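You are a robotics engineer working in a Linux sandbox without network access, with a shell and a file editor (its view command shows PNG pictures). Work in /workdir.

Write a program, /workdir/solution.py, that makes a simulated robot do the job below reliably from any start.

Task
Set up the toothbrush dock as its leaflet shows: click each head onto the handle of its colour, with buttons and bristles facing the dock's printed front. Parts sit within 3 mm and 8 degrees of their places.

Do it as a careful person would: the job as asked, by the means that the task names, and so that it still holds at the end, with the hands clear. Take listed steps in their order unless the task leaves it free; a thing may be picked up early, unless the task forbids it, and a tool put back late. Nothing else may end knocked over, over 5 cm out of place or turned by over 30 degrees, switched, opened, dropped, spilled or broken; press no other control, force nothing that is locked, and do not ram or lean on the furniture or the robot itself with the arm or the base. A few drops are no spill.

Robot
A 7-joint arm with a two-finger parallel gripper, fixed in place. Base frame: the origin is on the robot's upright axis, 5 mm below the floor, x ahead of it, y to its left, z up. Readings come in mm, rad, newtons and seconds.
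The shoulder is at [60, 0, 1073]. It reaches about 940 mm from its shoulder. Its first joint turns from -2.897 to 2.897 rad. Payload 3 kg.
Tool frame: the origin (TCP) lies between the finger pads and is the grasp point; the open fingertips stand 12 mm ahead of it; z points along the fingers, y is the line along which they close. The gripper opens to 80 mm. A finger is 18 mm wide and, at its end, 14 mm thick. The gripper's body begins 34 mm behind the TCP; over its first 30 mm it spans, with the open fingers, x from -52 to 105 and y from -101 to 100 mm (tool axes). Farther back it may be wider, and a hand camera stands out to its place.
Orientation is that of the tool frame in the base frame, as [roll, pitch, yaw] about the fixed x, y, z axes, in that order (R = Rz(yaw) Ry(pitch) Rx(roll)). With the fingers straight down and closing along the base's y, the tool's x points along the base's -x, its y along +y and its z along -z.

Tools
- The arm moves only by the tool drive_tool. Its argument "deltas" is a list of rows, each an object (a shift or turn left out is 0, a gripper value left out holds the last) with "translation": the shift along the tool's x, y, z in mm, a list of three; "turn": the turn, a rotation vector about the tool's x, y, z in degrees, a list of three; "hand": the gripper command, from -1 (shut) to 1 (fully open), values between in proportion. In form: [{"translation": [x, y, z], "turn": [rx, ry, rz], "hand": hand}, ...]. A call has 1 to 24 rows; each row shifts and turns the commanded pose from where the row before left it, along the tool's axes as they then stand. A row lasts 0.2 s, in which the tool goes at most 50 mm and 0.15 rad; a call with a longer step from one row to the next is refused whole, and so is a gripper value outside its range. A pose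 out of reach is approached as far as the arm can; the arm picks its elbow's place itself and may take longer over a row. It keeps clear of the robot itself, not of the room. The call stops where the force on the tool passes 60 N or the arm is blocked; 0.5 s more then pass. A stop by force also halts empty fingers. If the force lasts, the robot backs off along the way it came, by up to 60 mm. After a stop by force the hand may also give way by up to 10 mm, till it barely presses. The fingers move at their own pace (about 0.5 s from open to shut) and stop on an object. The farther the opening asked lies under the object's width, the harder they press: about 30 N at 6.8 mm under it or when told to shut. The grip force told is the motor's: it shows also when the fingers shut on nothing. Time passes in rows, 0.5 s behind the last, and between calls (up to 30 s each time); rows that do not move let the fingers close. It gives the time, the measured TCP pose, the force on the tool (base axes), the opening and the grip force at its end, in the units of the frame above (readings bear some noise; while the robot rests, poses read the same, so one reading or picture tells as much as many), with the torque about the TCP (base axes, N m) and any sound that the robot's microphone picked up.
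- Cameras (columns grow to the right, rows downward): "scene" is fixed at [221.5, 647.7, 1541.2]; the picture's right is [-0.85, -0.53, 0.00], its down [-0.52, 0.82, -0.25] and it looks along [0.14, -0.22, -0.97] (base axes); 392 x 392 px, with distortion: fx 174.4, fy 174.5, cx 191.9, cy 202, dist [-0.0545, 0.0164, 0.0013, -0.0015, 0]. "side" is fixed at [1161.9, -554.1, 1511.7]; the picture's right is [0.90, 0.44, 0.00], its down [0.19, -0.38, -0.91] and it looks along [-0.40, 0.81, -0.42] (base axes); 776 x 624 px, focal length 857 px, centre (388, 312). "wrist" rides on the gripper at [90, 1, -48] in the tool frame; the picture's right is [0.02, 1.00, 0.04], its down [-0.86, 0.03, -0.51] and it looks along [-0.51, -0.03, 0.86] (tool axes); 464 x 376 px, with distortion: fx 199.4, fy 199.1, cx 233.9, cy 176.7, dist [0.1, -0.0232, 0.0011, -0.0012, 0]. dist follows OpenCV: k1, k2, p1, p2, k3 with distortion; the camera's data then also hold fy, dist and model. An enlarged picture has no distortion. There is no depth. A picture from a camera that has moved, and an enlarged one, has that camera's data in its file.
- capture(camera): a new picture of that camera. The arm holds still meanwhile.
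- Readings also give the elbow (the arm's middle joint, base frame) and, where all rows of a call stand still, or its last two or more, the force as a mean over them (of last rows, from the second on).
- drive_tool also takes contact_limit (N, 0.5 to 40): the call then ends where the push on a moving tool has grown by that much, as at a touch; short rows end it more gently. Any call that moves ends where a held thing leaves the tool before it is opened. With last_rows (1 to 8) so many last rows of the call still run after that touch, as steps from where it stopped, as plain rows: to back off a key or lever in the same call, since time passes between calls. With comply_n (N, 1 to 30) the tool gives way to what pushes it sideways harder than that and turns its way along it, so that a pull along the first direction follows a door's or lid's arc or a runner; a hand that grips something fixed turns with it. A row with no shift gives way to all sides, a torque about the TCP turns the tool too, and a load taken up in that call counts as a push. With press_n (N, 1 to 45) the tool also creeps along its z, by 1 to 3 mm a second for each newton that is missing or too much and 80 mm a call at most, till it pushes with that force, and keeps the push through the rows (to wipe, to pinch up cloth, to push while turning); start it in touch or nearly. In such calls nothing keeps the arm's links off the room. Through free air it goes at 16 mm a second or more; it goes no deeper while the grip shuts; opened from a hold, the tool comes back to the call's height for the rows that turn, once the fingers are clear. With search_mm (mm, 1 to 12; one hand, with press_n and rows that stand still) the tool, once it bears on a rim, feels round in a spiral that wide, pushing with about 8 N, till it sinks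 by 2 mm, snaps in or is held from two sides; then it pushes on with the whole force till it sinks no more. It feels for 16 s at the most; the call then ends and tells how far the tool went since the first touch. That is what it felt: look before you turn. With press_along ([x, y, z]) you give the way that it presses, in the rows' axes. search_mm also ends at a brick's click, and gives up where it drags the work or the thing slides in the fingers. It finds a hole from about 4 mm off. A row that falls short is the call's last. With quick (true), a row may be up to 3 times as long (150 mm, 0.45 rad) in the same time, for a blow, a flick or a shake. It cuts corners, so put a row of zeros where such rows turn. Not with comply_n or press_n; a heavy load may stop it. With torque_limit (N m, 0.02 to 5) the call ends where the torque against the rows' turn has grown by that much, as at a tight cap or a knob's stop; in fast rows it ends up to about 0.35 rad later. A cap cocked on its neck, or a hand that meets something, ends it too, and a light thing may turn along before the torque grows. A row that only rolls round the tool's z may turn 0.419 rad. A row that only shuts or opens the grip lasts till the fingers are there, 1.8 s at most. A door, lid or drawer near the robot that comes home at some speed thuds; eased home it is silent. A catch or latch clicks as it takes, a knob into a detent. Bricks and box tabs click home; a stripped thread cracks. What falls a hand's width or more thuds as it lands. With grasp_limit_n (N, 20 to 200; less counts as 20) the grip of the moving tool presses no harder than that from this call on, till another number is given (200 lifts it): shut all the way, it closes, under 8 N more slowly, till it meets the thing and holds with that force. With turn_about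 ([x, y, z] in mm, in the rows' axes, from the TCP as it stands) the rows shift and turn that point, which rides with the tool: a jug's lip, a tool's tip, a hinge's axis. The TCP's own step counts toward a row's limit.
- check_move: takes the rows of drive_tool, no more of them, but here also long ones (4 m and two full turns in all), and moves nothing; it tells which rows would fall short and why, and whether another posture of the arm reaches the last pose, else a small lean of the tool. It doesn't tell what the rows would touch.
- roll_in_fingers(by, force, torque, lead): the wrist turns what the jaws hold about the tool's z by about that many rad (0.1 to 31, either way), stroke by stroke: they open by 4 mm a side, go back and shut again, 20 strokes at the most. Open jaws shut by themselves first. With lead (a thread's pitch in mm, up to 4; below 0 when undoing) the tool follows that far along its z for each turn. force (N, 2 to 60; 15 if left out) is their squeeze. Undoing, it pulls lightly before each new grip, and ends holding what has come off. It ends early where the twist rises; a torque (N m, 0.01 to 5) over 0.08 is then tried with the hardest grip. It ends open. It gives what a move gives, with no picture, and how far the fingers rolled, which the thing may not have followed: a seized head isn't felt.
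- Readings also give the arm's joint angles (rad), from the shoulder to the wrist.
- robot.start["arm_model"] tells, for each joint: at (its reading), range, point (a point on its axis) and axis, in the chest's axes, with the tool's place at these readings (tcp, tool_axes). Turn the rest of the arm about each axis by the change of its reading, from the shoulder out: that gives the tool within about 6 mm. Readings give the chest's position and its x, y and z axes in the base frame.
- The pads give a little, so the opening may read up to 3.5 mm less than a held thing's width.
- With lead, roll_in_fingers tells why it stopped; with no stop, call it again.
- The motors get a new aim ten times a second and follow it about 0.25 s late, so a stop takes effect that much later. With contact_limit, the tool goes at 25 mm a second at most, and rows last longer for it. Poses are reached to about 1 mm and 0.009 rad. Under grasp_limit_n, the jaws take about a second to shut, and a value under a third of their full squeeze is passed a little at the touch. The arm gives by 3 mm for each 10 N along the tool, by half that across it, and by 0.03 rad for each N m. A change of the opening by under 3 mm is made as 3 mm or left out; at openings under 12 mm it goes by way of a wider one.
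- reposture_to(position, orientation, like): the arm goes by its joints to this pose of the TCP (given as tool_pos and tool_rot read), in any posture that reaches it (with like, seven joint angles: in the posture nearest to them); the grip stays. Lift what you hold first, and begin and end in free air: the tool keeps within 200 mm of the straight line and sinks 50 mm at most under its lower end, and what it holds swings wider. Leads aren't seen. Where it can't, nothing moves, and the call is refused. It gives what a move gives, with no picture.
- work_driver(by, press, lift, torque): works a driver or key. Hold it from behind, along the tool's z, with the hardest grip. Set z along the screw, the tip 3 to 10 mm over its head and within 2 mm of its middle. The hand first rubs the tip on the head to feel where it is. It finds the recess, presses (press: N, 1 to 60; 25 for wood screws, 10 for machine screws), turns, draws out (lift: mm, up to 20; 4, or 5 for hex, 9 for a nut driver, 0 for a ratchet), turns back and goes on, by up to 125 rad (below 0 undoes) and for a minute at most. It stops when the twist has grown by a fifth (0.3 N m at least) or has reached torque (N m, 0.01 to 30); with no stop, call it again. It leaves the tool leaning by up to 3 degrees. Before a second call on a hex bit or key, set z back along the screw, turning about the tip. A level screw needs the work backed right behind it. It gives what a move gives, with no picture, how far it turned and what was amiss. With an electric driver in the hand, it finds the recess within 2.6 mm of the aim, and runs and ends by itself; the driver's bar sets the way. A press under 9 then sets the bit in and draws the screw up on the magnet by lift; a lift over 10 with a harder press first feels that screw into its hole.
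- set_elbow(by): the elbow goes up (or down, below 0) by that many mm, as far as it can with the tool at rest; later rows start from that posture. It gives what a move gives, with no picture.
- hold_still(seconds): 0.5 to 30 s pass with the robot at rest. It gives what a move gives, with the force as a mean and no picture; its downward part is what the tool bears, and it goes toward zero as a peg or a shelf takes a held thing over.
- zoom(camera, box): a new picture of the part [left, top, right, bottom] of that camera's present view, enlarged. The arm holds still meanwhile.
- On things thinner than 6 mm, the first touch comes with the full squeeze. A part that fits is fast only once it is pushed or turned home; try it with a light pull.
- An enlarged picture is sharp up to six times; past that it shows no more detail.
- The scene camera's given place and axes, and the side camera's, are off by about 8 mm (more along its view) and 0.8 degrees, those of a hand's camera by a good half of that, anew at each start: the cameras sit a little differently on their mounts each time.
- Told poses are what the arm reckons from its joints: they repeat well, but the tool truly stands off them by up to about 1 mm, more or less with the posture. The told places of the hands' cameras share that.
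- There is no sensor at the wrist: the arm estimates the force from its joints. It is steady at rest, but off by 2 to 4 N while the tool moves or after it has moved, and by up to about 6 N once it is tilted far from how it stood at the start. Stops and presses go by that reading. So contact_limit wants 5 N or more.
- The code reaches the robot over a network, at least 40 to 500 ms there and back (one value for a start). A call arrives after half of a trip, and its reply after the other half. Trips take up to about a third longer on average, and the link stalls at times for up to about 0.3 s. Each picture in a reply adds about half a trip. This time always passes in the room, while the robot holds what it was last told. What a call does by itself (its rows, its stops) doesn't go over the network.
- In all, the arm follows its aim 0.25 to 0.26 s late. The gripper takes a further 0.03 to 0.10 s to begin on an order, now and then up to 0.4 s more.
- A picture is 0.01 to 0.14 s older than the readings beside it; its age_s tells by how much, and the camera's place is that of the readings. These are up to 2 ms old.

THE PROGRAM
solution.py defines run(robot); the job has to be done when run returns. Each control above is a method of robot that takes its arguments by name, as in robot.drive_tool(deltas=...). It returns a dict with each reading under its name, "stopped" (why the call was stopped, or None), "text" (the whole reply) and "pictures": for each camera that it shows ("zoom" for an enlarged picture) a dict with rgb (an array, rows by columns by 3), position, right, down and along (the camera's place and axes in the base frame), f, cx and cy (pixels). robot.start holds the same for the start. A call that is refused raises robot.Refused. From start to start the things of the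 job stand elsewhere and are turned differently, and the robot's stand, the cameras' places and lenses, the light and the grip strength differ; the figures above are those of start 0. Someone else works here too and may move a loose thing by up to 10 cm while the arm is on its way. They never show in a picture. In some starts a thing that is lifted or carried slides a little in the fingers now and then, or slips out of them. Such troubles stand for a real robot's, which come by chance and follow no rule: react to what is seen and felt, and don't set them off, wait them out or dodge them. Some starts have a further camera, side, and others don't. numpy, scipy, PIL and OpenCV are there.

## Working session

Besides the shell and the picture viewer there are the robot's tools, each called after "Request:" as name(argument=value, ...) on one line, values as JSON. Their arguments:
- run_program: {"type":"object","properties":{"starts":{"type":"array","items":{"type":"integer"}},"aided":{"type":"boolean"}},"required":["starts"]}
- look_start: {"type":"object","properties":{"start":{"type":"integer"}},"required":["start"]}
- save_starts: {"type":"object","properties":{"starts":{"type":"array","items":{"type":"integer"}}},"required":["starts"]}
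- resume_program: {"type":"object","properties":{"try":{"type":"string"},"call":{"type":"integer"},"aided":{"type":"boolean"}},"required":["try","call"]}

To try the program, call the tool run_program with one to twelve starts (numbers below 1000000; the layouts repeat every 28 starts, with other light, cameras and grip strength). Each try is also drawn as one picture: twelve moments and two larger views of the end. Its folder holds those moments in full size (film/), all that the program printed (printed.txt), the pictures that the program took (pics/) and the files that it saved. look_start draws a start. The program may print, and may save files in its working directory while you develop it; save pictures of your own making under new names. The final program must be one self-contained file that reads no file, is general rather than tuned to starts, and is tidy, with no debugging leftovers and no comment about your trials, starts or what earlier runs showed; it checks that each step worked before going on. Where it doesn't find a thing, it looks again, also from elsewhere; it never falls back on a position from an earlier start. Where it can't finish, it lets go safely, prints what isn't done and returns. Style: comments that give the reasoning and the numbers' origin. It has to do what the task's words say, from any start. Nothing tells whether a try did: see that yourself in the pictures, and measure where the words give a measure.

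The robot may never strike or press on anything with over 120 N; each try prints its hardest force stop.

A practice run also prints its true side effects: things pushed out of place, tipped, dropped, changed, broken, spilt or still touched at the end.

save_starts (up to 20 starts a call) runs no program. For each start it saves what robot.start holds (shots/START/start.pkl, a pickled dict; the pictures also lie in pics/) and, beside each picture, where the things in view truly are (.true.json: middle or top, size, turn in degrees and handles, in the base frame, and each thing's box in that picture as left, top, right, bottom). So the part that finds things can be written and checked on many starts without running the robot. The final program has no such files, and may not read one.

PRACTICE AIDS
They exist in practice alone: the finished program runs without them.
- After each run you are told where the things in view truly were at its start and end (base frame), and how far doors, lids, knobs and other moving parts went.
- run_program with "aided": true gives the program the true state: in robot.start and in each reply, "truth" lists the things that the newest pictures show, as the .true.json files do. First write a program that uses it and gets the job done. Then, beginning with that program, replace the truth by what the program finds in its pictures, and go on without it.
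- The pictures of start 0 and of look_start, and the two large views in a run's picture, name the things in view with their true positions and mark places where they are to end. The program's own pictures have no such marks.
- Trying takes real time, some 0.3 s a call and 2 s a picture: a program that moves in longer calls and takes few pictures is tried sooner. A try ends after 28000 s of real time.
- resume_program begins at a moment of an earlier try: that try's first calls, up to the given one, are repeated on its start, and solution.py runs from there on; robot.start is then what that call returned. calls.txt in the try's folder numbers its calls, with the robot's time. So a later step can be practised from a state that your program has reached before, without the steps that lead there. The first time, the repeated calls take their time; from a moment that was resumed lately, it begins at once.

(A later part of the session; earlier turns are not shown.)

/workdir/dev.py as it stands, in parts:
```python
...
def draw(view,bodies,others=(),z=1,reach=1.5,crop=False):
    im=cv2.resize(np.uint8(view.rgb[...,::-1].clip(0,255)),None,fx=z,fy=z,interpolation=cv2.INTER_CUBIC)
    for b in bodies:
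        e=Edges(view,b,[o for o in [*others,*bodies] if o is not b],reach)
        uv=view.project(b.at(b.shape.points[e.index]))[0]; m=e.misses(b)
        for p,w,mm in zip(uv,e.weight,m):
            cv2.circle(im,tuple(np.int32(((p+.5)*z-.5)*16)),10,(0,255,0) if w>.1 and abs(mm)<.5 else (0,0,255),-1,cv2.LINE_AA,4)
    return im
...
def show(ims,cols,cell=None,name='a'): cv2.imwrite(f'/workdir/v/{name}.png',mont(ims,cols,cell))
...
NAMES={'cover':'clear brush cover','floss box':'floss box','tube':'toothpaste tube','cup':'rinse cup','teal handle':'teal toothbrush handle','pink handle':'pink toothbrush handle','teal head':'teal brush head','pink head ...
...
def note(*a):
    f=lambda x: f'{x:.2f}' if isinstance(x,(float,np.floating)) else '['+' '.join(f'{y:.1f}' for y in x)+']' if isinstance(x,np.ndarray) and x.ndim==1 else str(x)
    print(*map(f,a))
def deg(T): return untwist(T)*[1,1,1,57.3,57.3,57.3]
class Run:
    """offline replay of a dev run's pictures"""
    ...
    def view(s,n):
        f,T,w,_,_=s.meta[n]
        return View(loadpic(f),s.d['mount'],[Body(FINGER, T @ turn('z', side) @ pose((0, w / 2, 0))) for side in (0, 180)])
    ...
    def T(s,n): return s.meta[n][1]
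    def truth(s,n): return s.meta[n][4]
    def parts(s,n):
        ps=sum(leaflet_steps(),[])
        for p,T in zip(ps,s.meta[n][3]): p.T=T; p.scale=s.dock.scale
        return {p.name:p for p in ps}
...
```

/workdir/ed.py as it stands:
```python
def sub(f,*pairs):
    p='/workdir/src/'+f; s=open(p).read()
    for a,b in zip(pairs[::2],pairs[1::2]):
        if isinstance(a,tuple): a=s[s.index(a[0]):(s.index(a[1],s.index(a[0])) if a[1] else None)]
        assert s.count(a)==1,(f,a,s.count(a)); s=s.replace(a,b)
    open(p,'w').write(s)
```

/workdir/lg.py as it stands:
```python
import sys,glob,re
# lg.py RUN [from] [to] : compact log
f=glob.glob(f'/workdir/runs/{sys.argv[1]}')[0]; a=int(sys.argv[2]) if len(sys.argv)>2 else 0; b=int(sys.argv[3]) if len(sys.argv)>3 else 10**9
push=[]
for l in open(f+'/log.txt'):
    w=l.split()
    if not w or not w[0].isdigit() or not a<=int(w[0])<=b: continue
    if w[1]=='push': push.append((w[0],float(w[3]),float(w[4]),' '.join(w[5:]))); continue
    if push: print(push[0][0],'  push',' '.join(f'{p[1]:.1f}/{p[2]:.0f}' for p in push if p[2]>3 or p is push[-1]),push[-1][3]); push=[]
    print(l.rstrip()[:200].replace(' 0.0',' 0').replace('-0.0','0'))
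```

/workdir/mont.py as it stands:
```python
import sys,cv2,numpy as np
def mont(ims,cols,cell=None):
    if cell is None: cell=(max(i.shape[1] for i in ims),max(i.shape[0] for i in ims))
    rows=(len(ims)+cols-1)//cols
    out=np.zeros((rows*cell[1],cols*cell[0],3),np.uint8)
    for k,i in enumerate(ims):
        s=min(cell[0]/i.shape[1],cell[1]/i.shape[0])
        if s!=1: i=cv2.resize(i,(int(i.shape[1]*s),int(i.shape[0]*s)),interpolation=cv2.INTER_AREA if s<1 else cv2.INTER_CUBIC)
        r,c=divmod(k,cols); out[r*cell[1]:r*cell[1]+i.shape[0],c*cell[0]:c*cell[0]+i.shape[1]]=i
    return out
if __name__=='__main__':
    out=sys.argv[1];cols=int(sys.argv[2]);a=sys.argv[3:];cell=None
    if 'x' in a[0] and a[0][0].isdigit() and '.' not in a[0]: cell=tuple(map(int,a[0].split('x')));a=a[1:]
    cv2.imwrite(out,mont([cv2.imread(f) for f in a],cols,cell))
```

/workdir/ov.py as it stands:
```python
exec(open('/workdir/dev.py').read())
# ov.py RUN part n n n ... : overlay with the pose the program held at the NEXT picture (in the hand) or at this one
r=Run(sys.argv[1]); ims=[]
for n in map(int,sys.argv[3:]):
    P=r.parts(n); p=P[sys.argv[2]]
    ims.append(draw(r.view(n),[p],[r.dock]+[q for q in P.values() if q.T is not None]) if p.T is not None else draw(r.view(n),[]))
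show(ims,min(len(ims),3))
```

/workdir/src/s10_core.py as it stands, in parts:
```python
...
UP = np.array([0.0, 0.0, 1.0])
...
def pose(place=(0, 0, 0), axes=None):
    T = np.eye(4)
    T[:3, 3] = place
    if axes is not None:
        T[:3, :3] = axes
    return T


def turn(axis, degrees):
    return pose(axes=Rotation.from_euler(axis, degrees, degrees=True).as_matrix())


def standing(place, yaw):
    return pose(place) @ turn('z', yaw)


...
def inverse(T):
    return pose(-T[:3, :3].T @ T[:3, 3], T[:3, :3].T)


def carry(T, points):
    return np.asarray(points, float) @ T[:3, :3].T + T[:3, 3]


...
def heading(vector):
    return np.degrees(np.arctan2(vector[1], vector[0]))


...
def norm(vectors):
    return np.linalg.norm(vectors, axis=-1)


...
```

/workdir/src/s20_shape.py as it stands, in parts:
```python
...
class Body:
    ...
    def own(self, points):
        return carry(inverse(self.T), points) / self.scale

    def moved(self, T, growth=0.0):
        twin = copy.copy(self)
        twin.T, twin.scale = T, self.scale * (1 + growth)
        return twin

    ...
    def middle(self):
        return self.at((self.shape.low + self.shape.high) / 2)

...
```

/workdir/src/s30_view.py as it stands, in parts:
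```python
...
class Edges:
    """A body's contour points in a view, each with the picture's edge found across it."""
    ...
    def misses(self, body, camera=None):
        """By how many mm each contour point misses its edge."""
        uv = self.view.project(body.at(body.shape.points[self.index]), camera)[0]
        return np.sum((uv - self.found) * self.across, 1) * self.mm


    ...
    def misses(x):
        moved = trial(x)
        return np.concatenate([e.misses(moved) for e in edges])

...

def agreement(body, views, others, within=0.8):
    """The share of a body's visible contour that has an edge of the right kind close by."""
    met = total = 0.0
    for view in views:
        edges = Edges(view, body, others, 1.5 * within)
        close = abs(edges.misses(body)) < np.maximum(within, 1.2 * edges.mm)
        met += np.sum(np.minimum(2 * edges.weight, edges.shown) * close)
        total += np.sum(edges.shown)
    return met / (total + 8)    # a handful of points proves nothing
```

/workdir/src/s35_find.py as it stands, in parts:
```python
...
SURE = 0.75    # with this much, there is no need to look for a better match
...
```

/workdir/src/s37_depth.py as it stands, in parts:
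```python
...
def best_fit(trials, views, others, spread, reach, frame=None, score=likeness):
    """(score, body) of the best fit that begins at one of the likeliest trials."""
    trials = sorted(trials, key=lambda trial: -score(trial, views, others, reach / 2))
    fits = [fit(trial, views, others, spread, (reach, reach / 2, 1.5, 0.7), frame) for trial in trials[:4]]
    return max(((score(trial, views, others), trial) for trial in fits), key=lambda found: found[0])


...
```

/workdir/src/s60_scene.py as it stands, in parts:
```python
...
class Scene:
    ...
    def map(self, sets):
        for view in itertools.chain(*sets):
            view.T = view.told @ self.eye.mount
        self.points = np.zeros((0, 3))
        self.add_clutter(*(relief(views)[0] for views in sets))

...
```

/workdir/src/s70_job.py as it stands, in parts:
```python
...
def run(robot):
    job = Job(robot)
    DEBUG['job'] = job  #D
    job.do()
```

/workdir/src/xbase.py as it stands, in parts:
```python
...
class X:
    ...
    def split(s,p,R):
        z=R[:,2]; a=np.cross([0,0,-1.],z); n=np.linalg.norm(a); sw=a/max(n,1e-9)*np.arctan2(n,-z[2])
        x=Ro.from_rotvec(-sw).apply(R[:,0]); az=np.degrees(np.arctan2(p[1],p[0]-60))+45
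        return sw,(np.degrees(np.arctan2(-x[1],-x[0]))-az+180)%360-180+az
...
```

Request:
run_program(starts=[0,1,2,3,4,6], aided=true)

```text
start 0: the program ran to its end; ended at 1211 s after 619 calls; force stops 0; side effects: none; picture: runs/012_start0/film.png
truly, at the start (base frame, mm): toothbrush dock middle [547.0, 575.0, 848.0], turned -23.0 degrees; teal toothbrush handle middle [220.0, 792.0, 900.0], turned 99.0 degrees; pink toothbrush handle middle [167.0, 825.0, 900.0], turned -94.0 degrees; yellow brush head middle [121.0, 747.0, 862.0], turned 176.0 degrees; yellow brush head middle [138.0, 694.0, 862.0], turned 27.0 degrees; clear brush cover middle [287.0, 740.0, 870.0], turned 31.0 degrees; floss box middle [259.0, 645.0, 851.0], turned -146.0 degrees; toothpaste tube middle [304.0, 630.0, 885.0], turned -149.0 degrees; rinse cup middle [356.0, 718.0, 865.0], turned -54.0 degrees; teal brush head middle [193.0, 669.0, 862.0], turned -119.0 degrees; pink brush head middle [189.0, 705.0, 862.0], turned -80.0 degrees
truly, at the end (base frame, mm): toothbrush dock middle [547.0, 575.0, 848.0], turned -23.0 degrees; teal toothbrush handle middle [220.0, 792.0, 900.0], turned 99.0 degrees; pink toothbrush handle middle [167.0, 825.0, 900.0], turned -94.0 degrees; yellow brush head middle [589.0, 576.0, 852.0], turned 2.0 degrees; yellow brush head middle [636.0, 562.0, 886.0], turned -25.0 degrees; clear brush cover middle [287.0, 740.0, 870.0], turned 31.0 degrees; floss box middle [259.0, 645.0, 851.0], turned -146.0 degrees; toothpaste tube middle [304.0, 630.0, 885.0], turned -149.0 degrees; rinse cup middle [356.0, 718.0, 865.0], turned -54.0 degrees; teal brush head middle [193.0, 669.0, 862.0], turned -119.0 degrees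; pink brush head middle [189.0, 705.0, 862.0], turned -80.0 degrees; toothbrush dock leaflet middle [846.0, 301.0, 958.0], turned -34.0 degrees; softgel blister middle [1043.0, 376.0, 829.0], turned -9.0 degrees; digital thermometer middle [900.0, 524.0, 831.0], turned -3.0 degrees; softgel blister middle [1029.0, 428.0, 829.0], turned -46.0 degrees; green carton flap middle [1079.0, 384.0, 834.0], turned to 62.0 degrees (shut 0.0, open 95.0)
truly, parts that move: printer power key slides from 0 (shut) to 2 (open) mm: -0 at the start, -0 to -0 on the way, -0 at the end; next name key slides from 0 (shut) to 2 (open) mm: -0 at the start, -0 to -0 on the way, -0 at the end; print key slides from 0 (shut) to 2 (open) mm: -0 at the start, -0 to -0 on the way, -0 at the end; left drawer slides from 0 (shut) to 340 (open) mm: 53.8 at the start, 53.8 to 53.8 on the way, 53.8 at the end; scale tare button slides from 0 (shut) to 2 (open) mm: -0 at the start, -0 to -0 on the way, -0 at the end; tape cover turns from 0 (shut) to 115 (open) degrees: -0 at the start, -0 to -0 on the way, -0 at the end; thermometer key slides from 0 (shut) to 1 (open) mm: -0 at the start, -0 to -0 on the way, -0 at the end; antacid flip lid turns from 0 (shut) to 165 (open) degrees: -0 at the start, -0 to -0 on the way, -0 at the end
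EXC .py", line 1175, in do
    if self.work():
       ~~~~~~~~~^^
  File "solution.py", line 1192, in work
    self.advance(todo)
    ~~~~~~~~~~~~^^^^^^
  File "solution.py", line 1233, in advance
    raise Trouble(f'the {part.name} was not found')
<run_path>.Trouble: the left yellow head was not found

start 1: the program ran to its end; ended at 879 s after 493 calls; force stops 0; side effects: none; picture: runs/012_start1/film.png
truly, at the start (base frame, mm): toothbrush dock middle [475.0, 424.0, 837.0], turned -13.0 degrees; teal toothbrush handle middle [198.0, 689.0, 889.0], turned 141.0 degrees; pink toothbrush handle middle [142.0, 716.0, 889.0], turned -113.0 degrees; yellow brush head middle [79.0, 610.0, 851.0], turned -169.0 degrees; yellow brush head middle [208.0, 545.0, 851.0], turned -100.0 degrees; clear brush cover middle [250.0, 640.0, 859.0], turned -163.0 degrees; floss box middle [250.0, 535.0, 840.0], turned -69.0 degrees; toothpaste tube middle [297.0, 532.0, 873.0], turned -161.0 degrees; rinse cup middle [322.0, 607.0, 854.0], turned 73.0 degrees; teal brush head middle [157.0, 564.0, 851.0], turned -74.0 degrees; pink brush head middle [150.0, 614.0, 851.0], turned 33.0 degrees
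truly, at the end (base frame, mm): toothbrush dock middle [475.0, 424.0, 837.0], turned -13.0 degrees; teal toothbrush handle middle [433.0, 443.0, 905.0], turned -11.0 degrees; pink toothbrush handle middle [487.0, 431.0, 905.0], turned -12.0 degrees; yellow brush head middle [542.0, 431.0, 875.0], turned -14.0 degrees; yellow brush head middle [565.0, 425.0, 875.0], turned -14.0 degrees; clear brush cover middle [554.0, 430.0, 874.0], turned 166.0 degrees; floss box middle [527.0, 378.0, 856.0], turned 167.0 degrees; toothpaste tube middle [594.0, 373.0, 889.0], turned -14.0 degrees; rinse cup middle [365.0, 450.0, 870.0], turned 28.0 degrees; teal brush head middle [432.0, 442.0, 988.0], turned -12.0 degrees; pink brush head middle [487.0, 430.0, 988.0], turned -13.0 degrees; print key middle [634.0, 586.0, 858.0], slid to -0.0 (shut 0.0, open 2.0); next name key middle [607.0, 606.0, 858.0], slid to -0.0 (shut 0.0, open 2.0); printer power key middle [579.0, 626.0, 858.0], slid to -0.0 (shut 0.0, open 2.0); label printer middle [654.0, 641.0, 836.0], turned -36.0 degrees; toothbrush dock leaflet middle [842.0, 213.0, 946.0], turned -34.0 degrees
truly, parts that move: print key slides from 0 (shut) to 2 (open) mm: -0 at the start, -0 to -0 on the way, -0 at the end; next name key slides from 0 (shut) to 2 (open) mm: -0 at the start, -0 to -0 on the way, -0 at the end; printer power key slides from 0 (shut) to 2 (open) mm: -0 at the start, -0 to -0 on the way, -0 at the end; left drawer slides from 0 (shut) to 340 (open) mm: 50.5 at the start, 50.5 to 50.5 on the way, 50.5 at the end; scale tare button slides from 0 (shut) to 2 (open) mm: -0 at the start, -0 to -0 on the way, -0 at the end; tape cover turns from 0 (shut) to 115 (open) degrees: -0 at the start, -0 to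 -0 on the way, -0 at the end; thermometer key slides from 0 (shut) to 1 (open) mm: -0 at the start, -0 to -0 on the way, -0 at the end; soap dispenser pump slides from 0 (shut) to 13 (open) mm: -0 at the start, -0 to -0 on the way, -0 at the end

start 2: the program ran to its end; ended at 1361 s after 939 calls; force stops 0; side effects: none; picture: runs/012_start2/film.png
truly, at the start (base frame, mm): toothbrush dock middle [641.0, 296.0, 848.0], turned -38.0 degrees; teal toothbrush handle middle [457.0, 607.0, 900.0], turned -103.0 degrees; pink toothbrush handle middle [422.0, 657.0, 900.0], turned -121.0 degrees; yellow brush head middle [362.0, 590.0, 862.0], turned 148.0 degrees; yellow brush head middle [345.0, 547.0, 862.0], turned -5.0 degrees; clear brush cover middle [482.0, 531.0, 870.0], turned 21.0 degrees; floss box middle [455.0, 465.0, 851.0], turned 174.0 degrees; toothpaste tube middle [464.0, 426.0, 884.0], turned -33.0 degrees; rinse cup middle [525.0, 484.0, 865.0], turned -16.0 degrees; teal brush head middle [401.0, 536.0, 862.0], turned -75.0 degrees; pink brush head middle [417.0, 507.0, 862.0], turned -129.0 degrees; toothbrush tray middle [440.0, 544.0, 836.0], turned -56.0 degrees; scale tare button middle [549.0, 633.0, 845.0], slid to -0.0 (shut 0.0, open 2.0)
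truly, at the end (base frame, mm): 
truly, parts that move: scale tare button slides from 0 (shut) to 2 (open) mm: -0 at the start, -0 to -0 on the way, -0 at the end; left drawer slides from 0 (shut) to 340 (open) mm: 57.7 at the start, 57.7 to 57.7 on the way, 57.7 at the end; print key slides from 0 (shut) to 2 (open) mm: -0 at the start, -0 to -0 on the way, -0 at the end; next name key slides from 0 (shut) to 2 (open) mm: -0 at the start, -0 to -0 on the way, -0 at the end; printer power key slides from 0 (shut) to 2 (open) mm: -0 at the start, -0 to -0 on the way, -0 at the end; thermometer key slides from 0 (shut) to 2 (open) mm: -0 at the start, -0 to -0 on the way, -0 at the end; antacid flip lid turns from 0 (shut) to 165 (open) degrees: -0 at the start, -0 to -0 on the way, -0 at the end; soap dispenser pump slides from 0 (shut) to 13 (open) mm: -0 at the start, -0 to -0 on the way, -0 at the end
EXC n.py", line 1175, in do
    if self.work():
       ~~~~~~~~~^^
  File "solution.py", line 1192, in work
    self.advance(todo)
    ~~~~~~~~~~~~^^^^^^
  File "solution.py", line 1233, in advance
    raise Trouble(f'the {part.name} was not found')
<run_path>.Trouble: the toothpaste tube was not found

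start 3: the program ran to its end; ended at 1384 s after 813 calls; force stops 0; side effects: none; picture: runs/012_start3/film.png
truly, at the start (base frame, mm): toothbrush dock middle [648.0, 205.0, 839.0], turned -43.0 degrees; teal toothbrush handle middle [443.0, 534.0, 892.0], turned 34.0 degrees; pink toothbrush handle middle [395.0, 574.0, 892.0], turned -77.0 degrees; yellow brush head middle [337.0, 490.0, 853.0], turned 154.0 degrees; yellow brush head middle [388.0, 434.0, 853.0], turned -77.0 degrees; clear brush cover middle [472.0, 487.0, 861.0], turned -173.0 degrees; floss box middle [460.0, 406.0, 842.0], turned -140.0 degrees; toothpaste tube middle [502.0, 359.0, 876.0], turned -130.0 degrees; rinse cup middle [548.0, 431.0, 856.0], turned 4.0 degrees; teal brush head middle [360.0, 460.0, 853.0], turned 27.0 degrees; pink brush head middle [427.0, 427.0, 853.0], turned -122.0 degrees; toothbrush tray middle [445.0, 468.0, 826.0], turned -40.0 degrees
truly, at the end (base frame, mm): 
truly, parts that move: print key slides from 0 (shut) to 2 (open) mm: -0 at the start, -0 to -0 on the way, -0 at the end; next name key slides from 0 (shut) to 2 (open) mm: -0 at the start, -0 to -0 on the way, -0 at the end; printer power key slides from 0 (shut) to 2 (open) mm: -0 at the start, -0 to -0 on the way, -0 at the end; left drawer slides from 0 (shut) to 340 (open) mm: 0 at the start, 0 to 0 on the way, 0 at the end; scale tare button slides from 0 (shut) to 2 (open) mm: -0 at the start, -0 to -0 on the way, -0 at the end; tape cover turns from 0 (shut) to 115 (open) degrees: -0 at the start, -0 to -0 on the way, -0 at the end; thermometer key slides from 0 (shut) to 1 (open) mm: -0 at the start, -0 to -0 on the way, -0 at the end; antacid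 flip lid turns from 0 (shut) to 165 (open) degrees: -0 at the start, -0 to -0 on the way, -0 at the end
EXC n.py", line 1175, in do
    if self.work():
       ~~~~~~~~~^^
  File "solution.py", line 1192, in work
    self.advance(todo)
    ~~~~~~~~~~~~^^^^^^
  File "solution.py", line 1233, in advance
    raise Trouble(f'the {part.name} was not found')
<run_path>.Trouble: the toothpaste tube was not found

start 4: the program ran to its end; ended at 1139 s after 634 calls; force stops 0; side effects: none; picture: runs/012_start4/film.png
truly, at the start (base frame, mm): toothbrush dock middle [682.0, 355.0, 851.0], turned -48.0 degrees; teal toothbrush handle middle [391.0, 669.0, 906.0], turned -55.0 degrees; pink toothbrush handle middle [343.0, 715.0, 906.0], turned -109.0 degrees; yellow brush head middle [344.0, 545.0, 866.0], turned -107.0 degrees; yellow brush head middle [303.0, 593.0, 866.0], turned 8.0 degrees; clear brush cover middle [428.0, 604.0, 874.0], turned 5.0 degrees; floss box middle [392.0, 500.0, 854.0], turned -113.0 degrees; toothpaste tube middle [438.0, 481.0, 889.0], turned -2.0 degrees; rinse cup middle [493.0, 544.0, 869.0], turned 47.0 degrees; teal brush head middle [270.0, 635.0, 866.0], turned 153.0 degrees; pink brush head middle [319.0, 567.0, 866.0], turned -80.0 degrees; toothbrush tray middle [387.0, 600.0, 837.0], turned -44.0 degrees
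truly, at the end (base frame, mm): toothbrush dock middle [682.0, 355.0, 851.0], turned -48.0 degrees; teal toothbrush handle middle [391.0, 669.0, 906.0], turned -55.0 degrees; pink toothbrush handle middle [343.0, 715.0, 906.0], turned -109.0 degrees; yellow brush head middle [344.0, 545.0, 866.0], turned -107.0 degrees; yellow brush head middle [303.0, 593.0, 866.0], turned 8.0 degrees; clear brush cover middle [428.0, 604.0, 874.0], turned 5.0 degrees; floss box middle [392.0, 500.0, 854.0], turned -113.0 degrees; toothpaste tube middle [438.0, 481.0, 889.0], turned -2.0 degrees; rinse cup middle [493.0, 544.0, 869.0], turned 47.0 degrees; teal brush head middle [270.0, 635.0, 866.0], turned 153.0 degrees; pink brush head middle [319.0, 567.0, 866.0], turned -80.0 degrees; toothbrush dock leaflet middle [937.0, 48.0, 959.0], turned -42.0 degrees; cough syrup cap middle [1049.0, -226.0, 915.0], turned -107.0 degrees; antacid flip lid middle [1111.0, -229.0, 947.0], turned to -0.0 degrees (shut 0.0, open 165.0); antacid bottle cap middle [1111.0, -229.0, 940.0], turned -53.0 degrees; cough syrup bottle middle [1049.0, -226.0, 874.0], turned -107.0 degrees
truly, parts that move: print key slides from 0 (shut) to 2 (open) mm: -0 at the start, -0 to -0 on the way, -0 at the end; next name key slides from 0 (shut) to 2 (open) mm: -0 at the start, -0 to -0 on the way, -0 at the end; printer power key slides from 0 (shut) to 2 (open) mm: -0 at the start, -0 to -0 on the way, -0 at the end; left drawer slides from 0 (shut) to 340 (open) mm: 0 at the start, 0 to 0 on the way, 0 at the end; tape cover turns from 0 (shut) to 115 (open) degrees: -0 at the start, -0 to -0 on the way, -0 at the end; scale tare button slides from 0 (shut) to 2 (open) mm: -0 at the start, -0 to -0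 on the way, -0 at the end; thermometer key slides from 0 (shut) to 2 (open) mm: -0 at the start, -0 to -0 on the way, -0 at the end; antacid flip lid turns from 0 (shut) to 165 (open) degrees: -0 at the start, -0 to -0 on the way, -0 at the end
EXC .py", line 1175, in do
    if self.work():
       ~~~~~~~~~^^
  File "solution.py", line 1192, in work
    self.advance(todo)
    ~~~~~~~~~~~~^^^^^^
  File "solution.py", line 1233, in advance
    raise Trouble(f'the {part.name} was not found')
<run_path>.Trouble: the left yellow head was not found

start 6: the program ran to its end; ended at 743 s after 460 calls; force stops 0; side effects: none; picture: runs/012_start6/film.png
truly, at the start (base frame, mm): toothbrush dock middle [500.0, 417.0, 847.0], turned -38.0 degrees; teal toothbrush handle middle [215.0, 687.0, 898.0], turned 15.0 degrees; pink toothbrush handle middle [167.0, 723.0, 898.0], turned -104.0 degrees; yellow brush head middle [123.0, 649.0, 861.0], turned 152.0 degrees; yellow brush head middle [144.0, 595.0, 861.0], turned -94.0 degrees; clear brush cover middle [263.0, 650.0, 868.0], turned 140.0 degrees; floss box middle [228.0, 552.0, 850.0], turned -111.0 degrees; toothpaste tube middle [278.0, 520.0, 882.0], turned 19.0 degrees; rinse cup middle [311.0, 585.0, 863.0], turned 171.0 degrees; teal brush head middle [213.0, 585.0, 861.0], turned -134.0 degrees; pink brush head middle [151.0, 624.0, 861.0], turned 16.0 degrees; toothbrush tray middle [219.0, 623.0, 834.0], turned -38.0 degrees
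truly, at the end (base frame, mm): toothbrush dock middle [500.0, 417.0, 847.0], turned -38.0 degrees; teal toothbrush handle middle [473.0, 451.0, 913.0], turned -37.0 degrees; pink toothbrush handle middle [513.0, 418.0, 913.0], turned -42.0 degrees; yellow brush head middle [580.0, 381.0, 884.0], turned -39.0 degrees; yellow brush head middle [562.0, 396.0, 884.0], turned -38.0 degrees; clear brush cover middle [571.0, 390.0, 883.0], turned 140.0 degrees; floss box middle [527.0, 356.0, 865.0], turned 141.0 degrees; toothpaste tube middle [584.0, 324.0, 898.0], turned 143.0 degrees; rinse cup middle [415.0, 484.0, 879.0], turned 150.0 degrees; teal brush head middle [472.0, 450.0, 993.0], turned -39.0 degrees; pink brush head middle [513.0, 417.0, 993.0], turned -39.0 degrees; print key middle [665.0, 559.0, 869.0], slid to -0.0 (shut 0.0, open 2.0); next name key middle [645.0, 587.0, 869.0], slid to -0.0 (shut 0.0, open 2.0); printer power key middle [626.0, 615.0, 869.0], slid to -0.0 (shut 0.0, open 2.0); tumbler middle [479.0, 679.0, 874.0], turned -61.0 degrees; teaspoon middle [557.0, 642.0, 832.0], turned 50.0 degrees
truly, parts that move: print key slides from 0 (shut) to 2 (open) mm: -0 at the start, -0 to -0 on the way, -0 at the end; next name key slides from 0 (shut) to 2 (open) mm: -0 at the start, -0 to -0 on the way, -0 at the end; printer power key slides from 0 (shut) to 2 (open) mm: -0 at the start, -0 to -0 on the way, -0 at the end; left drawer slides from 0 (shut) to 340 (open) mm: 0 at the start, 0 to 0 on the way, 0 at the end; scale tare button slides from 0 (shut) to 2 (open) mm: -0 at the start, -0 to -0 on the way, -0 at the end; tape cover turns from 0 (shut) to 115 (open) degrees: -0 at the start, -0 to -0 on the way, -0 at the end
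```

```bash
cd /workdir; python3 lg.py 012_start0 90 165 | cut -c1-130 | head -30; for s in 2 3; do echo == $s; python3 lg.py 012_start$s 60 | grep -m14 'tube\|TROUBLE\|MOVED\|!!' | cut -c1-130; done; echo == 4; python3 lg.py 012_start4 | grep -m14 'yellow\|cal\|MOVED'
```

```text
92  see [0.1 0.2 -0.1 0 0 1.0] 0.95 err 0.5 0.6 0.6 yaw 3 tilt 0/0
95  shut 12.00 12.67 29.90
97 !! stopped in row 24: the held thing left the tool; the commanded pose is now the measured one ['stopped in row 24: the held th
97 TROUBLE a move ended early (stopped in row 24: the held thing left the tool; the commanded pose is now the measured one)
102 dock anew 0.91 [547.0 575.8 825.4]
102 plan right yellow head 1 1.30 [0.0 20.0 -0.1 -3.1 58.9] [88.0 24.0 28.0]
104 TROUBLE the right yellow head slipped out of the fingers
110 dock anew 0.91 [547.1 575.9 825.4]
121 found teal handle 3 0.29 err 289.8 -188.2 16.4 yaw -8 tilt 0/0
121 found pink handle 3 0.36 err 478.1 -145.3 0.5 yaw 20 tilt 0/0
121 found toothpaste tube 3 00 None
121 found cup 3 00 None
121 found right yellow head 3 0.53 err -4.3 -0.7 25.1 yaw -62 tilt 0/94
121 found left yellow head 3 0.53 err -4.3 -0.7 25.1 yaw -62 tilt 0/94
121 found teal head 3 0.34 err 492.1 -325.8 0.8 yaw 153 tilt 0/0
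121 found pink head 3 0.48 err 503.3 -369.8 0 yaw -55 tilt 0/0
121 found floss box 3 00 None
121 found cover 3 0.48 err 195.7 13.2 0.2 yaw 74 tilt 0/0
132 found teal handle 3 0.22 err 461.2 -448.8 0.7 yaw -129 tilt 0/0
132 found pink handle 3 0.34 err 478.7 -148.1 0.9 yaw 141 tilt 0/0
132 found toothpaste tube 3 00 None
132 found cup 3 0.86 err 1.1 0 0.7 yaw -21 tilt 0/0
132 found right yellow head 3 0.51 err -2.6 -27.3 25.9 yaw 61 tilt 0/94
132 found left yellow head 3 0.51 err -2.6 -27.3 25.9 yaw 61 tilt 0/94
132 found teal head 3 0.30 err 492.8 -325.5 0.7 yaw 166 tilt 0/0
132 found pink head 3 0.44 err 448.3 -37.7 -0.4 yaw -85 tilt 0/0
132 found floss box 3 00 None
132 found cover 3 0.48 err 251.8 46.8 0 yaw 60 tilt 0/0
141 found teal handle 5 0.17 err 462.9 -449.6 0.7 yaw -141 tilt 0/0
141 found pink handle 5 0.34 err 475.8 -148.6 0.4 yaw 3 tilt 0/0
== 2
197 plan toothpaste tube 42 3.54 [0.0 20.0 0 0 87.7] [128.0 -22.0 20.0]
230 MOVED toothpaste tube 111.10 [722.0 205.0 913.0] [784.0 145.0 843.0] -141.00 102 tcp [455.4 463.3 910.7]
362 inspect toothpaste tube 2 0.18 7.96 0.79 err -58.9 57.1 64.9 yaw -76 tilt 0/102
374 found toothpaste tube 3 00 None
385 found toothpaste tube 3 00 None
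397 found toothpaste tube 3 00 None
408 found toothpaste tube 3 00 None
419 found toothpaste tube 3 0.25 err 157.8 -227.4 41.7 yaw -22 tilt 0/102
431 found toothpaste tube 3 0.37 err -369.3 724.9 41.0 yaw -6 tilt 0/102
442 found toothpaste tube 3 0.39 err -372.6 728.9 42.0 yaw -43 tilt 0/102
454 found toothpaste tube 3 0.45 err 115.7 564.9 40.5 yaw -36 tilt 0/102
465 found toothpaste tube 3 0.35 err 285.5 310.9 41.8 yaw -54 tilt 0/102
476 found toothpaste tube 3 00 None
476 TROUBLE the toothpaste tube was not found
== 3
61 found toothpaste tube 5 0.84 err -0.7 0.3 -0.2 yaw -0 tilt 0/0
200 plan toothpaste tube 25 4.45 [-180.0 20.0 0 0 89.8] [128.0 -22.0 20.0]
236 MOVED toothpaste tube 119.00 [722.0 105.0 906.0] [770.0 28.0 829.0] 76.00 94 tcp [469.0 414.8 903.9]
323 inspect toothpaste tube 2 0.22 7.00 0.69 err -44.8 73.8 70.3 yaw 62 tilt 0/94
335 found toothpaste tube 3 0.42 err -333.5 737.9 47.6 yaw -29 tilt 0/94
346 found toothpaste tube 3 0.37 err -401.6 740.7 48.2 yaw 19 tilt 0/94
358 found toothpaste tube 3 00 None
369 found toothpaste tube 3 00 None
380 found toothpaste tube 3 00 None
382 !! None ['out of reach, approached as far as the arm can: row 16 (row 16: joint 1 at its end (1 is at the shoulder); short by 
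383 !! None ['out of reach, approached as far as the arm can: row 3 (row 3: joint 1 at its end (1 is at the shoulder); short by 11
389 !! None ['out of reach, approached as far as the arm can: row 4 (row 4: joint 1 at its end (1 is at the shoulder); short by 6.
390 !! None ['out of reach, approached as far as the arm can: row 1 (row 1: joint 1 at its end (1 is at the shoulder); short by 15
403 found toothpaste tube 3 0.44 err 269.4 368.5 47.1 yaw -42 tilt 0/94
== 4
36 cal [-0.5 0.1 6.5 0.2 0.1 0.4] [681.6 355.2 826.6] 1.05 5
49 found right yellow head 3 0.82 err -1.4 0.1 -0.6 yaw -8 tilt 0/0
49 found left yellow head 3 0.26 err 111.5 312.0 -0.1 yaw 21 tilt 0/0
57 found right yellow head 5 1.37 err -0.7 0.2 -0.5 yaw 3 tilt 0/0
57 found left yellow head 5 0.20 err 48.9 307.1 0.5 yaw -6 tilt 0/0
69 found left yellow head 3 0.14 err 56.4 291.1 -0.4 yaw 23 tilt 0/0
81 found left yellow head 3 00 None
92 found left yellow head 3 00 None
103 found left yellow head 3 00 None
116 found left yellow head 3 0.20 err 50.5 308.4 -0.2 yaw 22 tilt 0/0
127 found left yellow head 3 0.22 err 70.8 289.5 -0.5 yaw -25 tilt 0/0
139 found left yellow head 3 00 None
150 found left yellow head 3 0.31 err 703.6 -4.3 -0.7 yaw 95 tilt 0/0
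161 found left yellow head 3 00 None
```

```bash
cd /workdir && python3 lg.py 012_start0 50 92 | grep -v found| cut -c1-130; sed -n '94,105p' runs/012_start0/calls.txt | tr '\n' ';'; echo; python3 lg.py 012_start2 197 231 | cut -c1-130;  python3 lg.py 012_start3 200 237 | cut -c1-130; python3 - <<'E'
exec(open('dev.py').read())
ims=[]
r=Run('012_start0')
for n in (92,99,102,107):
    n=min(r.ns,key=lambda m:abs(m-n)); ims.append(draw(r.view(n),[])); print(n,r.meta[n][2],r.T(n)[:3,3],[(t['centre'],t.get('tilt')) for t in r.truth(n) if 'yellow brush' in t['name']])
r=Run('012_start4')
for n in (41,51): ims.append(draw(r.view(n),[]))
r=Run('012_start2')
for n in (211,213,222):
    n=min(r.ns,key=lambda m:abs(m-n)); ims.append(draw(r.view(n),[r.parts(n)['toothpaste tube']]))
show(ims,3)
E
```

```text
58 plan right yellow head 44 8.16 [0.0 -20.0 0 -2.9 58.4] [-20.0 -33.0 20.0]
62  see [0.0 -0.1 0.5 0 0 1.0] 0.92 err -0.1 1.4 0.2 yaw 1 tilt 0/0
65  see [0.0 0.4 0.2 0 0 0.3] 0.93 err -0.2 1.0 0.4 yaw 1 tilt 0/0
68  shut 12.00 12.67 30.40
72  held [0.9 -3.6 0.3 -2.8 -0.8 0.9] 0.89 err 0.4 0.3 0 yaw 1 tilt 3/3 12.00 29.90
73  base [-0.2 0.2 -0.3 0 0 0.1] 0.91
75  held [0 0.5 0.3 0.1 0.1 0] 0.86 err 0.3 1.0 0.2 yaw 1 tilt 0/0 12.00 29.60
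76  base [-0.3 0.1 -0.1 0 0 0.1] 0.91
81   push -0.1/6 -0.1/11 [-0.0 0.3]
84  held [-0.1 0 0.4 0.1 0.4 0] 0.90 err 0.2 1.0 0.4 yaw 0 tilt 0/0 12.00 29.70
86 plan right yellow head 89 2.97 [0.0 20.0 0 -2.9 58.4] [88.0 24.0 28.0]
89  see [0.1 -0.1 0.6 0 0 1.7] 0.93 err 0.7 0.7 0.7 yaw 1 tilt 0/0
92  see [0.1 0.2 -0.1 0 0 1.0] 0.95 err 0.5 0.6 0.6 yaw 3 tilt 0/0
94 195.3 s drive_tool;95 196.9 s drive_tool;96 199.6 s drive_tool;97 205.4 s drive_tool;98 208.0 s drive_tool;99 211.5 s drive_tool;100 211.7 s zoom;101 217.2 s drive_tool;102 217.5 s zoom;103 223.5 s drive_tool;104 226.8 s drive_tool;105 228.4 s drive_tool;
197 inspect cover 2 0.86 1.21 0.86 err -0.5 0.7 -0.1 yaw -0 tilt 1/0
197 plan toothpaste tube 42 3.54 [0.0 20.0 0 0 87.7] [128.0 -22.0 20.0]
200  see [0.5 0.1 1.0 0 0 -0.3] 0.77 err 0.1 0.5 1.0 yaw -1 tilt 0/0
203  see [0.0 0 -0.1 0 0 -0.2] 0.86 err 0.1 0.6 0.9 yaw -1 tilt 0/0
206  shut 10.60 12.18 16.50
210  held [8.9 0.5 -3.1 0.3 -5.4 0.1] 0.82 err 3.6 -2.3 -3.1 yaw -1 tilt 5/0 10.60 16.40
211  base [0.2 0 0.1 0 0 0] 0.82
213  held [0.2 0.9 0 0.4 -0.1 0.1] 0.79 err 3.2 -2.2 -3.1 yaw -0 tilt 0/6 10.60 16.60
214  base [0.2 0.1 0 0 0 0] 0.72
219   push 9.9/4 9.8/10 9.7/15 [1.3 -0.9]
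224  held [-0.1 -0.8 0.1 -0.3 0.1 -0.1] 0.83 err 3.5 -2.2 -2.8 yaw -0 tilt 0/6 10.60 16.90
226 plan floss box 20 12.73 [90.0 -50.0 0 0 36.1] [62.0 -33.0 20.0]
230 MOVED toothpaste tube 111.10 [722.0 205.0 913.0] [784.0 145.0 843.0] -141.00 102 tcp [455.4 463.3 910.7]
230  see [-0.2 0 0 0 0 -0.6] 0.72 err -0.1 0.2 -0.3 yaw -0 tilt 0/0
200 inspect cover 2 0.85 1.13 0.59 err -0.9 0.6 -0.3 yaw 0 tilt 0/0
200 plan toothpaste tube 25 4.45 [-180.0 20.0 0 0 89.8] [128.0 -22.0 20.0]
204  see [0.2 -0.4 1.1 0 0 0.1] 0.78 err -0.3 0.2 0.8 yaw -0 tilt 0/0
207  see [0.1 0 0.2 0 0 0.2] 0.74 err -0.2 0.2 1.0 yaw -0 tilt 0/0
210  shut 10.50 12.48 21.10
215  held [-9.2 -0.6 -3.3 -0.2 5.4 0] 0.77 err 2.5 -2.5 -2.4 yaw 1 tilt 5/0 10.50 21.20
216  base [0.2 0 0 0 0 0] 0.83
218  held [-3.1 0.2 -3.0 0 1.3 -0.1] 0.80 err 4.7 -4.0 -5.5 yaw 0 tilt 1/6 10.50 20.80
219  base [0.0 0 0 0 0 0] 0.68
224   push 7.6/5 7.6/10 7.5/16 [1.3 -0.4]
230  held [-0.6 -0.4 0.5 -0.2 0.2 -0.1] 0.81 err 4.4 -3.2 -5.5 yaw 1 tilt 0/8 10.50 21.00
232 plan floss box 7 17.23 [0.0 0 13.0 0 35.9] [-112.0 0 20.0]
236 MOVED toothpaste tube 119.00 [722.0 105.0 906.0] [770.0 28.0 829.0] 76.00 94 tcp [469.0 414.8 903.9]
236  see [0.8 -0.3 0.4 0 0 0.2] 0.92 err 0.1 1.2 0.1 yaw 0 tilt 0/0
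92 19.9 [518.3 555.7 907. ] [([516.0, 554.0, 878.0], 0), ([138.0, 694.0, 862.0], 0)]
100 0.0 [ 502.9  561.7 1050.4] [([589.0, 576.0, 852.0], 94), ([138.0, 694.0, 862.0], 0)]
102 0.0 [ 552.6  529.5 1049.9] [([589.0, 576.0, 852.0], 94), ([138.0, 694.0, 862.0], 0)]
108 4.1 [ 502.7  561.7 1050.1] [([589.0, 576.0, 852.0], 94), ([138.0, 694.0, 862.0], 0)]
```

View /workdir/v/a.png

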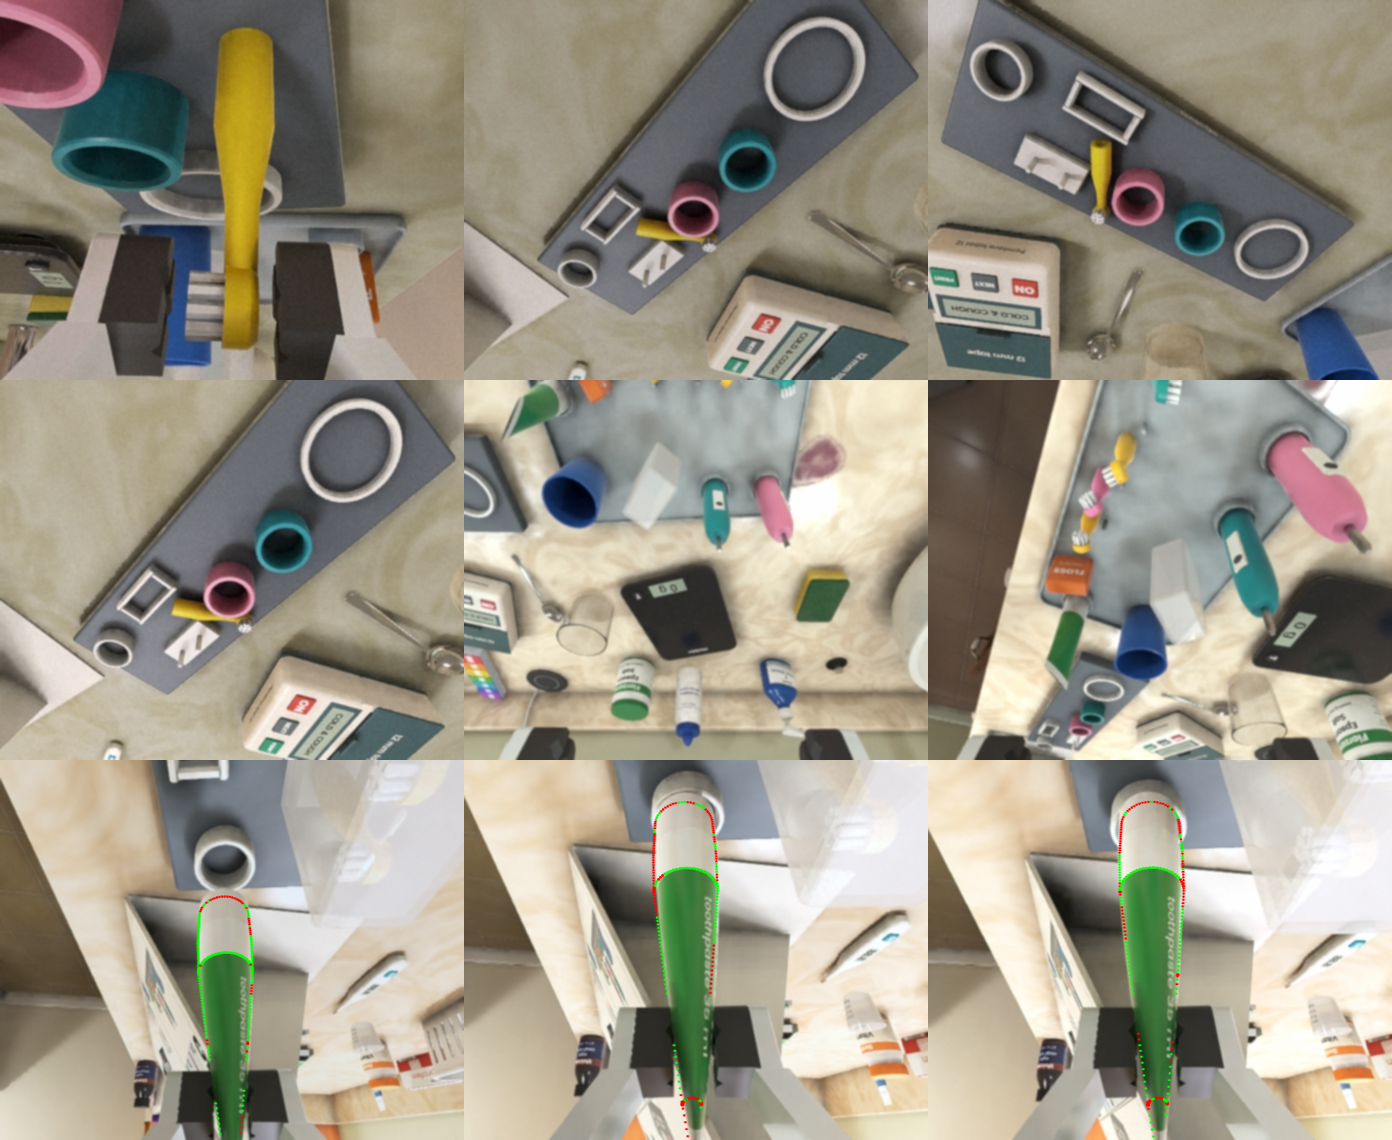

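```bash
cd /workdir
python3 - <<'E'
from ed import sub
sub('s30_view.py',('def agreement(',None),'''def tally(body, views, others, within, counted=None):
    """How many of a body's contour points have an edge of the right kind close by, and how many show."""
    met = total = 0.0
    for view in views:
        edges = Edges(view, body, others, 1.5 * within)
        shown = edges.shown if counted is None else edges.shown * counted[edges.index]
        close = abs(edges.misses(body)) < np.maximum(within, 1.2 * edges.mm)
        met += np.sum(np.minimum(2 * edges.weight, shown) * close)
        total += np.sum(shown)
    return met, total


def agreement(body, views, others, within=0.8):
    met, total = tally(body, views, others, within)
    return met / (total + 8)    # a handful of points proves nothing


''')
s=open('src/s37_depth.py').read()
s+='''def grip_score(part, views, others, within=0.8):
    """Agreement, with a say for the edges across the part's top.

    To the hand camera a foot that slid down looks like one that swung; only the top tells."""
    shape = part.shape
    top = (shape.points[:, 2] > 0.8 * shape.high[2]) & (abs(shape.along[:, 2]) < 0.7)
    met, total = tally(part, views, others, within, top)
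    return agreement(part, views, others, within) + 0.5 * (met - 0.6 * total) / (total + 8)


def find_held(part, view, others, tool):
    """The part as it sits in the fingers: it may lean between the pads, swing round them, and slide."""
    pads = standing(carry(tool, 3 * UP), heading(tool[:3, 1]) - 90)
    spread = (0.5, 0.7, 0.7, 0.05, 0.05, 0.02, 0)
    best = best_fit([part], [view], others, spread, 4, pads, grip_score)
    for swings, slides in (((-5, 0, 5), (0, 3, 6)), (range(-24, 25, 4), range(-6, 16, 3))):
        trials = [part.moved(pads @ turn('xy', angles) @ pose(-slide * UP) @ inverse(pads) @ part.T)
                  for *angles, slide in itertools.product((-3, 0, 3), swings, slides)]
        score, found = best_fit(trials, [view], others, spread, 4, pads, grip_score)
        slid = abs(found.own(pads[:3, 3]) - part.own(pads[:3, 3]))[2]
        best = max(best, (score - 0.03 - 0.02 * min(slid, 3), found), key=lambda found: found[0])
        if best[0] > SURE:
            break
    return best[1]


'''
open('src/s37_depth.py','w').write(s)
E
cat > /tmp/h.py <<'E'
exec(open('/workdir/dev.py').read())
import re,collections,multiprocessing as mp
cv2.setNumThreads(1)
def cases(name):
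    r=Run(name); out=[]; cur=None; k=0
    for l in open(r.dir+'/log.txt'):
        w=l.split()
        if len(w)>2 and w[1]=='plan': cur=re.match(r'\d+ plan ([a-z ]+) \d',l)[1]; k=0
        if len(w)>2 and w[1]=='held':
            n=int(w[0]); k+=1
            if k==1: G=inverse(r.parts(n)[cur].T)@r.T(n)
            if k<=2: out.append((n,cur,G))
    res=[]
    for n,cur,G in out:
        P=r.parts(n); p=P[cur]; v=r.view(n); T=r.T(n); O=[r.dock]+[q for q in P.values() if q.T is not None and q is not p]
        p.T=T@inverse(G); pads=standing(carry(T,3*UP),heading(T[:3,1])-90)
        c=[t for t in r.truth(n) if t['name']==NAMES.get(cur,'yellow brush head')]; c=min((np.array(t['centre']) for t in c),key=lambda c:norm(c-p.middle()))
        row=[]
        for sl,sw in ((0,0),(2,0),(4,2),(8,-3),(0,10),(5,-15)):
            f=find_held(p.moved(pads@turn('y',sw)@pose(sl*UP)@inverse(pads)@p.T),v,O,T); row.append(norm(f.middle()-c))
        res.append((cur.split()[-1],name,n,np.array(row)))
    return res
with mp.Pool(2) as pool: R=sum(pool.map(cases,['011_start0','011_start1','012_start1','012_start2','012_start3','012_start6']),[])
for k in sorted({r[0] for r in R}):
    E=np.array([r[3] for r in R if r[0]==k]); note(k,len(E),'median',np.median(E,0),'bad',(E>2).sum(0),[r[1:3] for r in R if r[0]==k and r[3][0]>2])
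E
time python3 /tmp/h.py
```

```text
box 16 median [0.8 1.6 1.5 2.5 1.4 3.6] bad [1.0 4.0 5.0 9.0 7.0 11.0] [('012_start2', 242)]
cover 12 median [1.2 1.7 1.2 1.8 3.5 3.2] bad [3.0 5.0 2.0 6.0 11.0 8.0] [('012_start2', 173), ('012_start2', 176), ('012_start6', 150)]
cup 10 median [0.8 1.3 1.9 1.1 1.0 0.8] bad [0.0 0.0 5.0 1.0 1.0 0.0] []
handle 10 median [1.4 1.8 1.4 1.7 1.6 1.5] bad [1.0 4.0 4.0 2.0 3.0 3.0] [('011_start0', 320)]
head 40 median [0.8 1.2 1.2 1.3 1.3 1.3] bad [2.0 3.0 6.0 14.0 10.0 11.0] [('011_start0', 72), ('011_start1', 130)]
tube 12 median [1.0 5.3 1.9 1.7 1.1 2.2] bad [3.0 8.0 6.0 4.0 4.0 6.0] [('012_start1', 243), ('012_start1', 246), ('012_start3', 218)]
real	7m40.143s
user	13m41.361s
sys	0m0.163s
```

```bash
cd /workdir && cat > /tmp/h0.py <<'E'
exec(open('/workdir/dev.py').read())
import re,collections,multiprocessing as mp
cv2.setNumThreads(1)
def cases(name):
    r=Run(name); out=[]; cur=None; k=0
    for l in open(r.dir+'/log.txt'):
        w=l.split()
        if len(w)>2 and w[1]=='plan': cur=re.match(r'\d+ plan ([a-z ]+) \d',l)[1]; k=0
        if len(w)>2 and w[1]=='held':
            n=int(w[0]); k+=1
            if k==1: G=inverse(r.parts(n)[cur].T)@r.T(n)
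            if k<=2: out.append((r,n,cur,G))
    return out
def setup(r,n,cur,G):
    P=r.parts(n); p=P[cur]; v=r.view(n); T=r.T(n); O=[r.dock]+[q for q in P.values() if q.T is not None and q is not p]
    p.T=T@inverse(G); pads=standing(carry(T,3*UP),heading(T[:3,1])-90)
    c=[t for t in r.truth(n) if t['name']==NAMES.get(cur,'yellow brush head')]; t=min(c,key=lambda t:norm(t['centre']-p.middle()))
    return p,v,O,T,pads,t
E
python3 - <<'E'
exec(open('/tmp/h0.py').read())
ims=[]
for name,ns in (('012_start2',(173,242)),('012_start6',(150,)),('012_start1',(243,)),('012_start3',(218,)),('011_start1',(130,))):
  for c in cases(name):
    if c[1] in ns:
        p,v,O,T,pads,t=setup(*c); t0=time.time(); f=find_held(p,v,O,T); note(name,c[1],c[2],deg(inverse(pads)@f.T@inverse(p.T)@pads),pads[:3,:3].T@(f.middle()-t['centre']),t['tilt'],grip_score(f,[v],O),grip_score(p,[v],O),time.time()-t0); ims.append(draw(v,[f],O))
show(ims,3)
import cProfile,pstats
cProfile.run('find_held(p,v,O,T)','/tmp/prof'); pstats.Stats('/tmp/prof').sort_stats('tottime').print_stats(6)
E
```

```text
012_start2 173 cover [0.1 0.0 0.4 -0.0 0.9 0.0] [1.3 1.1 -1.2] 0 1.01 0.76 0.28
012_start2 242 floss box [0.0 0.1 0.0 -2.7 -5.8 -0.3] [1.8 -1.3 -0.9] 1 0.93 0.67 0.25
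012_start6 150 cover [-0.2 0.0 -0.3 -0.5 -4.8 0.1] [2.2 -0.7 0.9] 1 1.04 0.86 0.42
012_start1 243 toothpaste tube [-0.1 0.1 -0.2 0.7 1.1 0.1] [-1.1 0.6 2.6] 1 0.49 0.28 2.44
012_start3 218 toothpaste tube [0.7 -0.1 -6.0 0.3 -6.8 -0.1] [5.5 0.3 -4.7] 6 0.74 0.34 2.13
011_start1 130 left yellow head [0.0 0.1 -0.0 -2.2 4.6 0.1] [-1.9 0.2 -1.2] 7 0.97 0.54 0.31
Tue Jan  5 01:16:01 2027    /tmp/prof

         154792 function calls in 0.344 seconds

   Ordered by: internal time
   List reduced from 159 to 6 due to restriction <6>

   ncalls  tottime  percall  cumtime  percall filename:lineno(function)
       86    0.080    0.001    0.219    0.003 /workdir/src/s30_view.py:68(shows)
     9788    0.049    0.000    0.049    0.000 {method 'reduce' of 'numpy.ufunc' objects}
     5125    0.041    0.000    0.041    0.000 /workdir/src/s10_core.py:47(carry)
     1639    0.020    0.000    0.020    0.000 {method 'nonzero' of 'numpy.ndarray' objects}
       86    0.019    0.000    0.055    0.001 /workdir/src/s30_view.py:118(search)
     2518    0.018    0.000    0.051    0.000 /workdir/src/s30_view.py:47(project)
```

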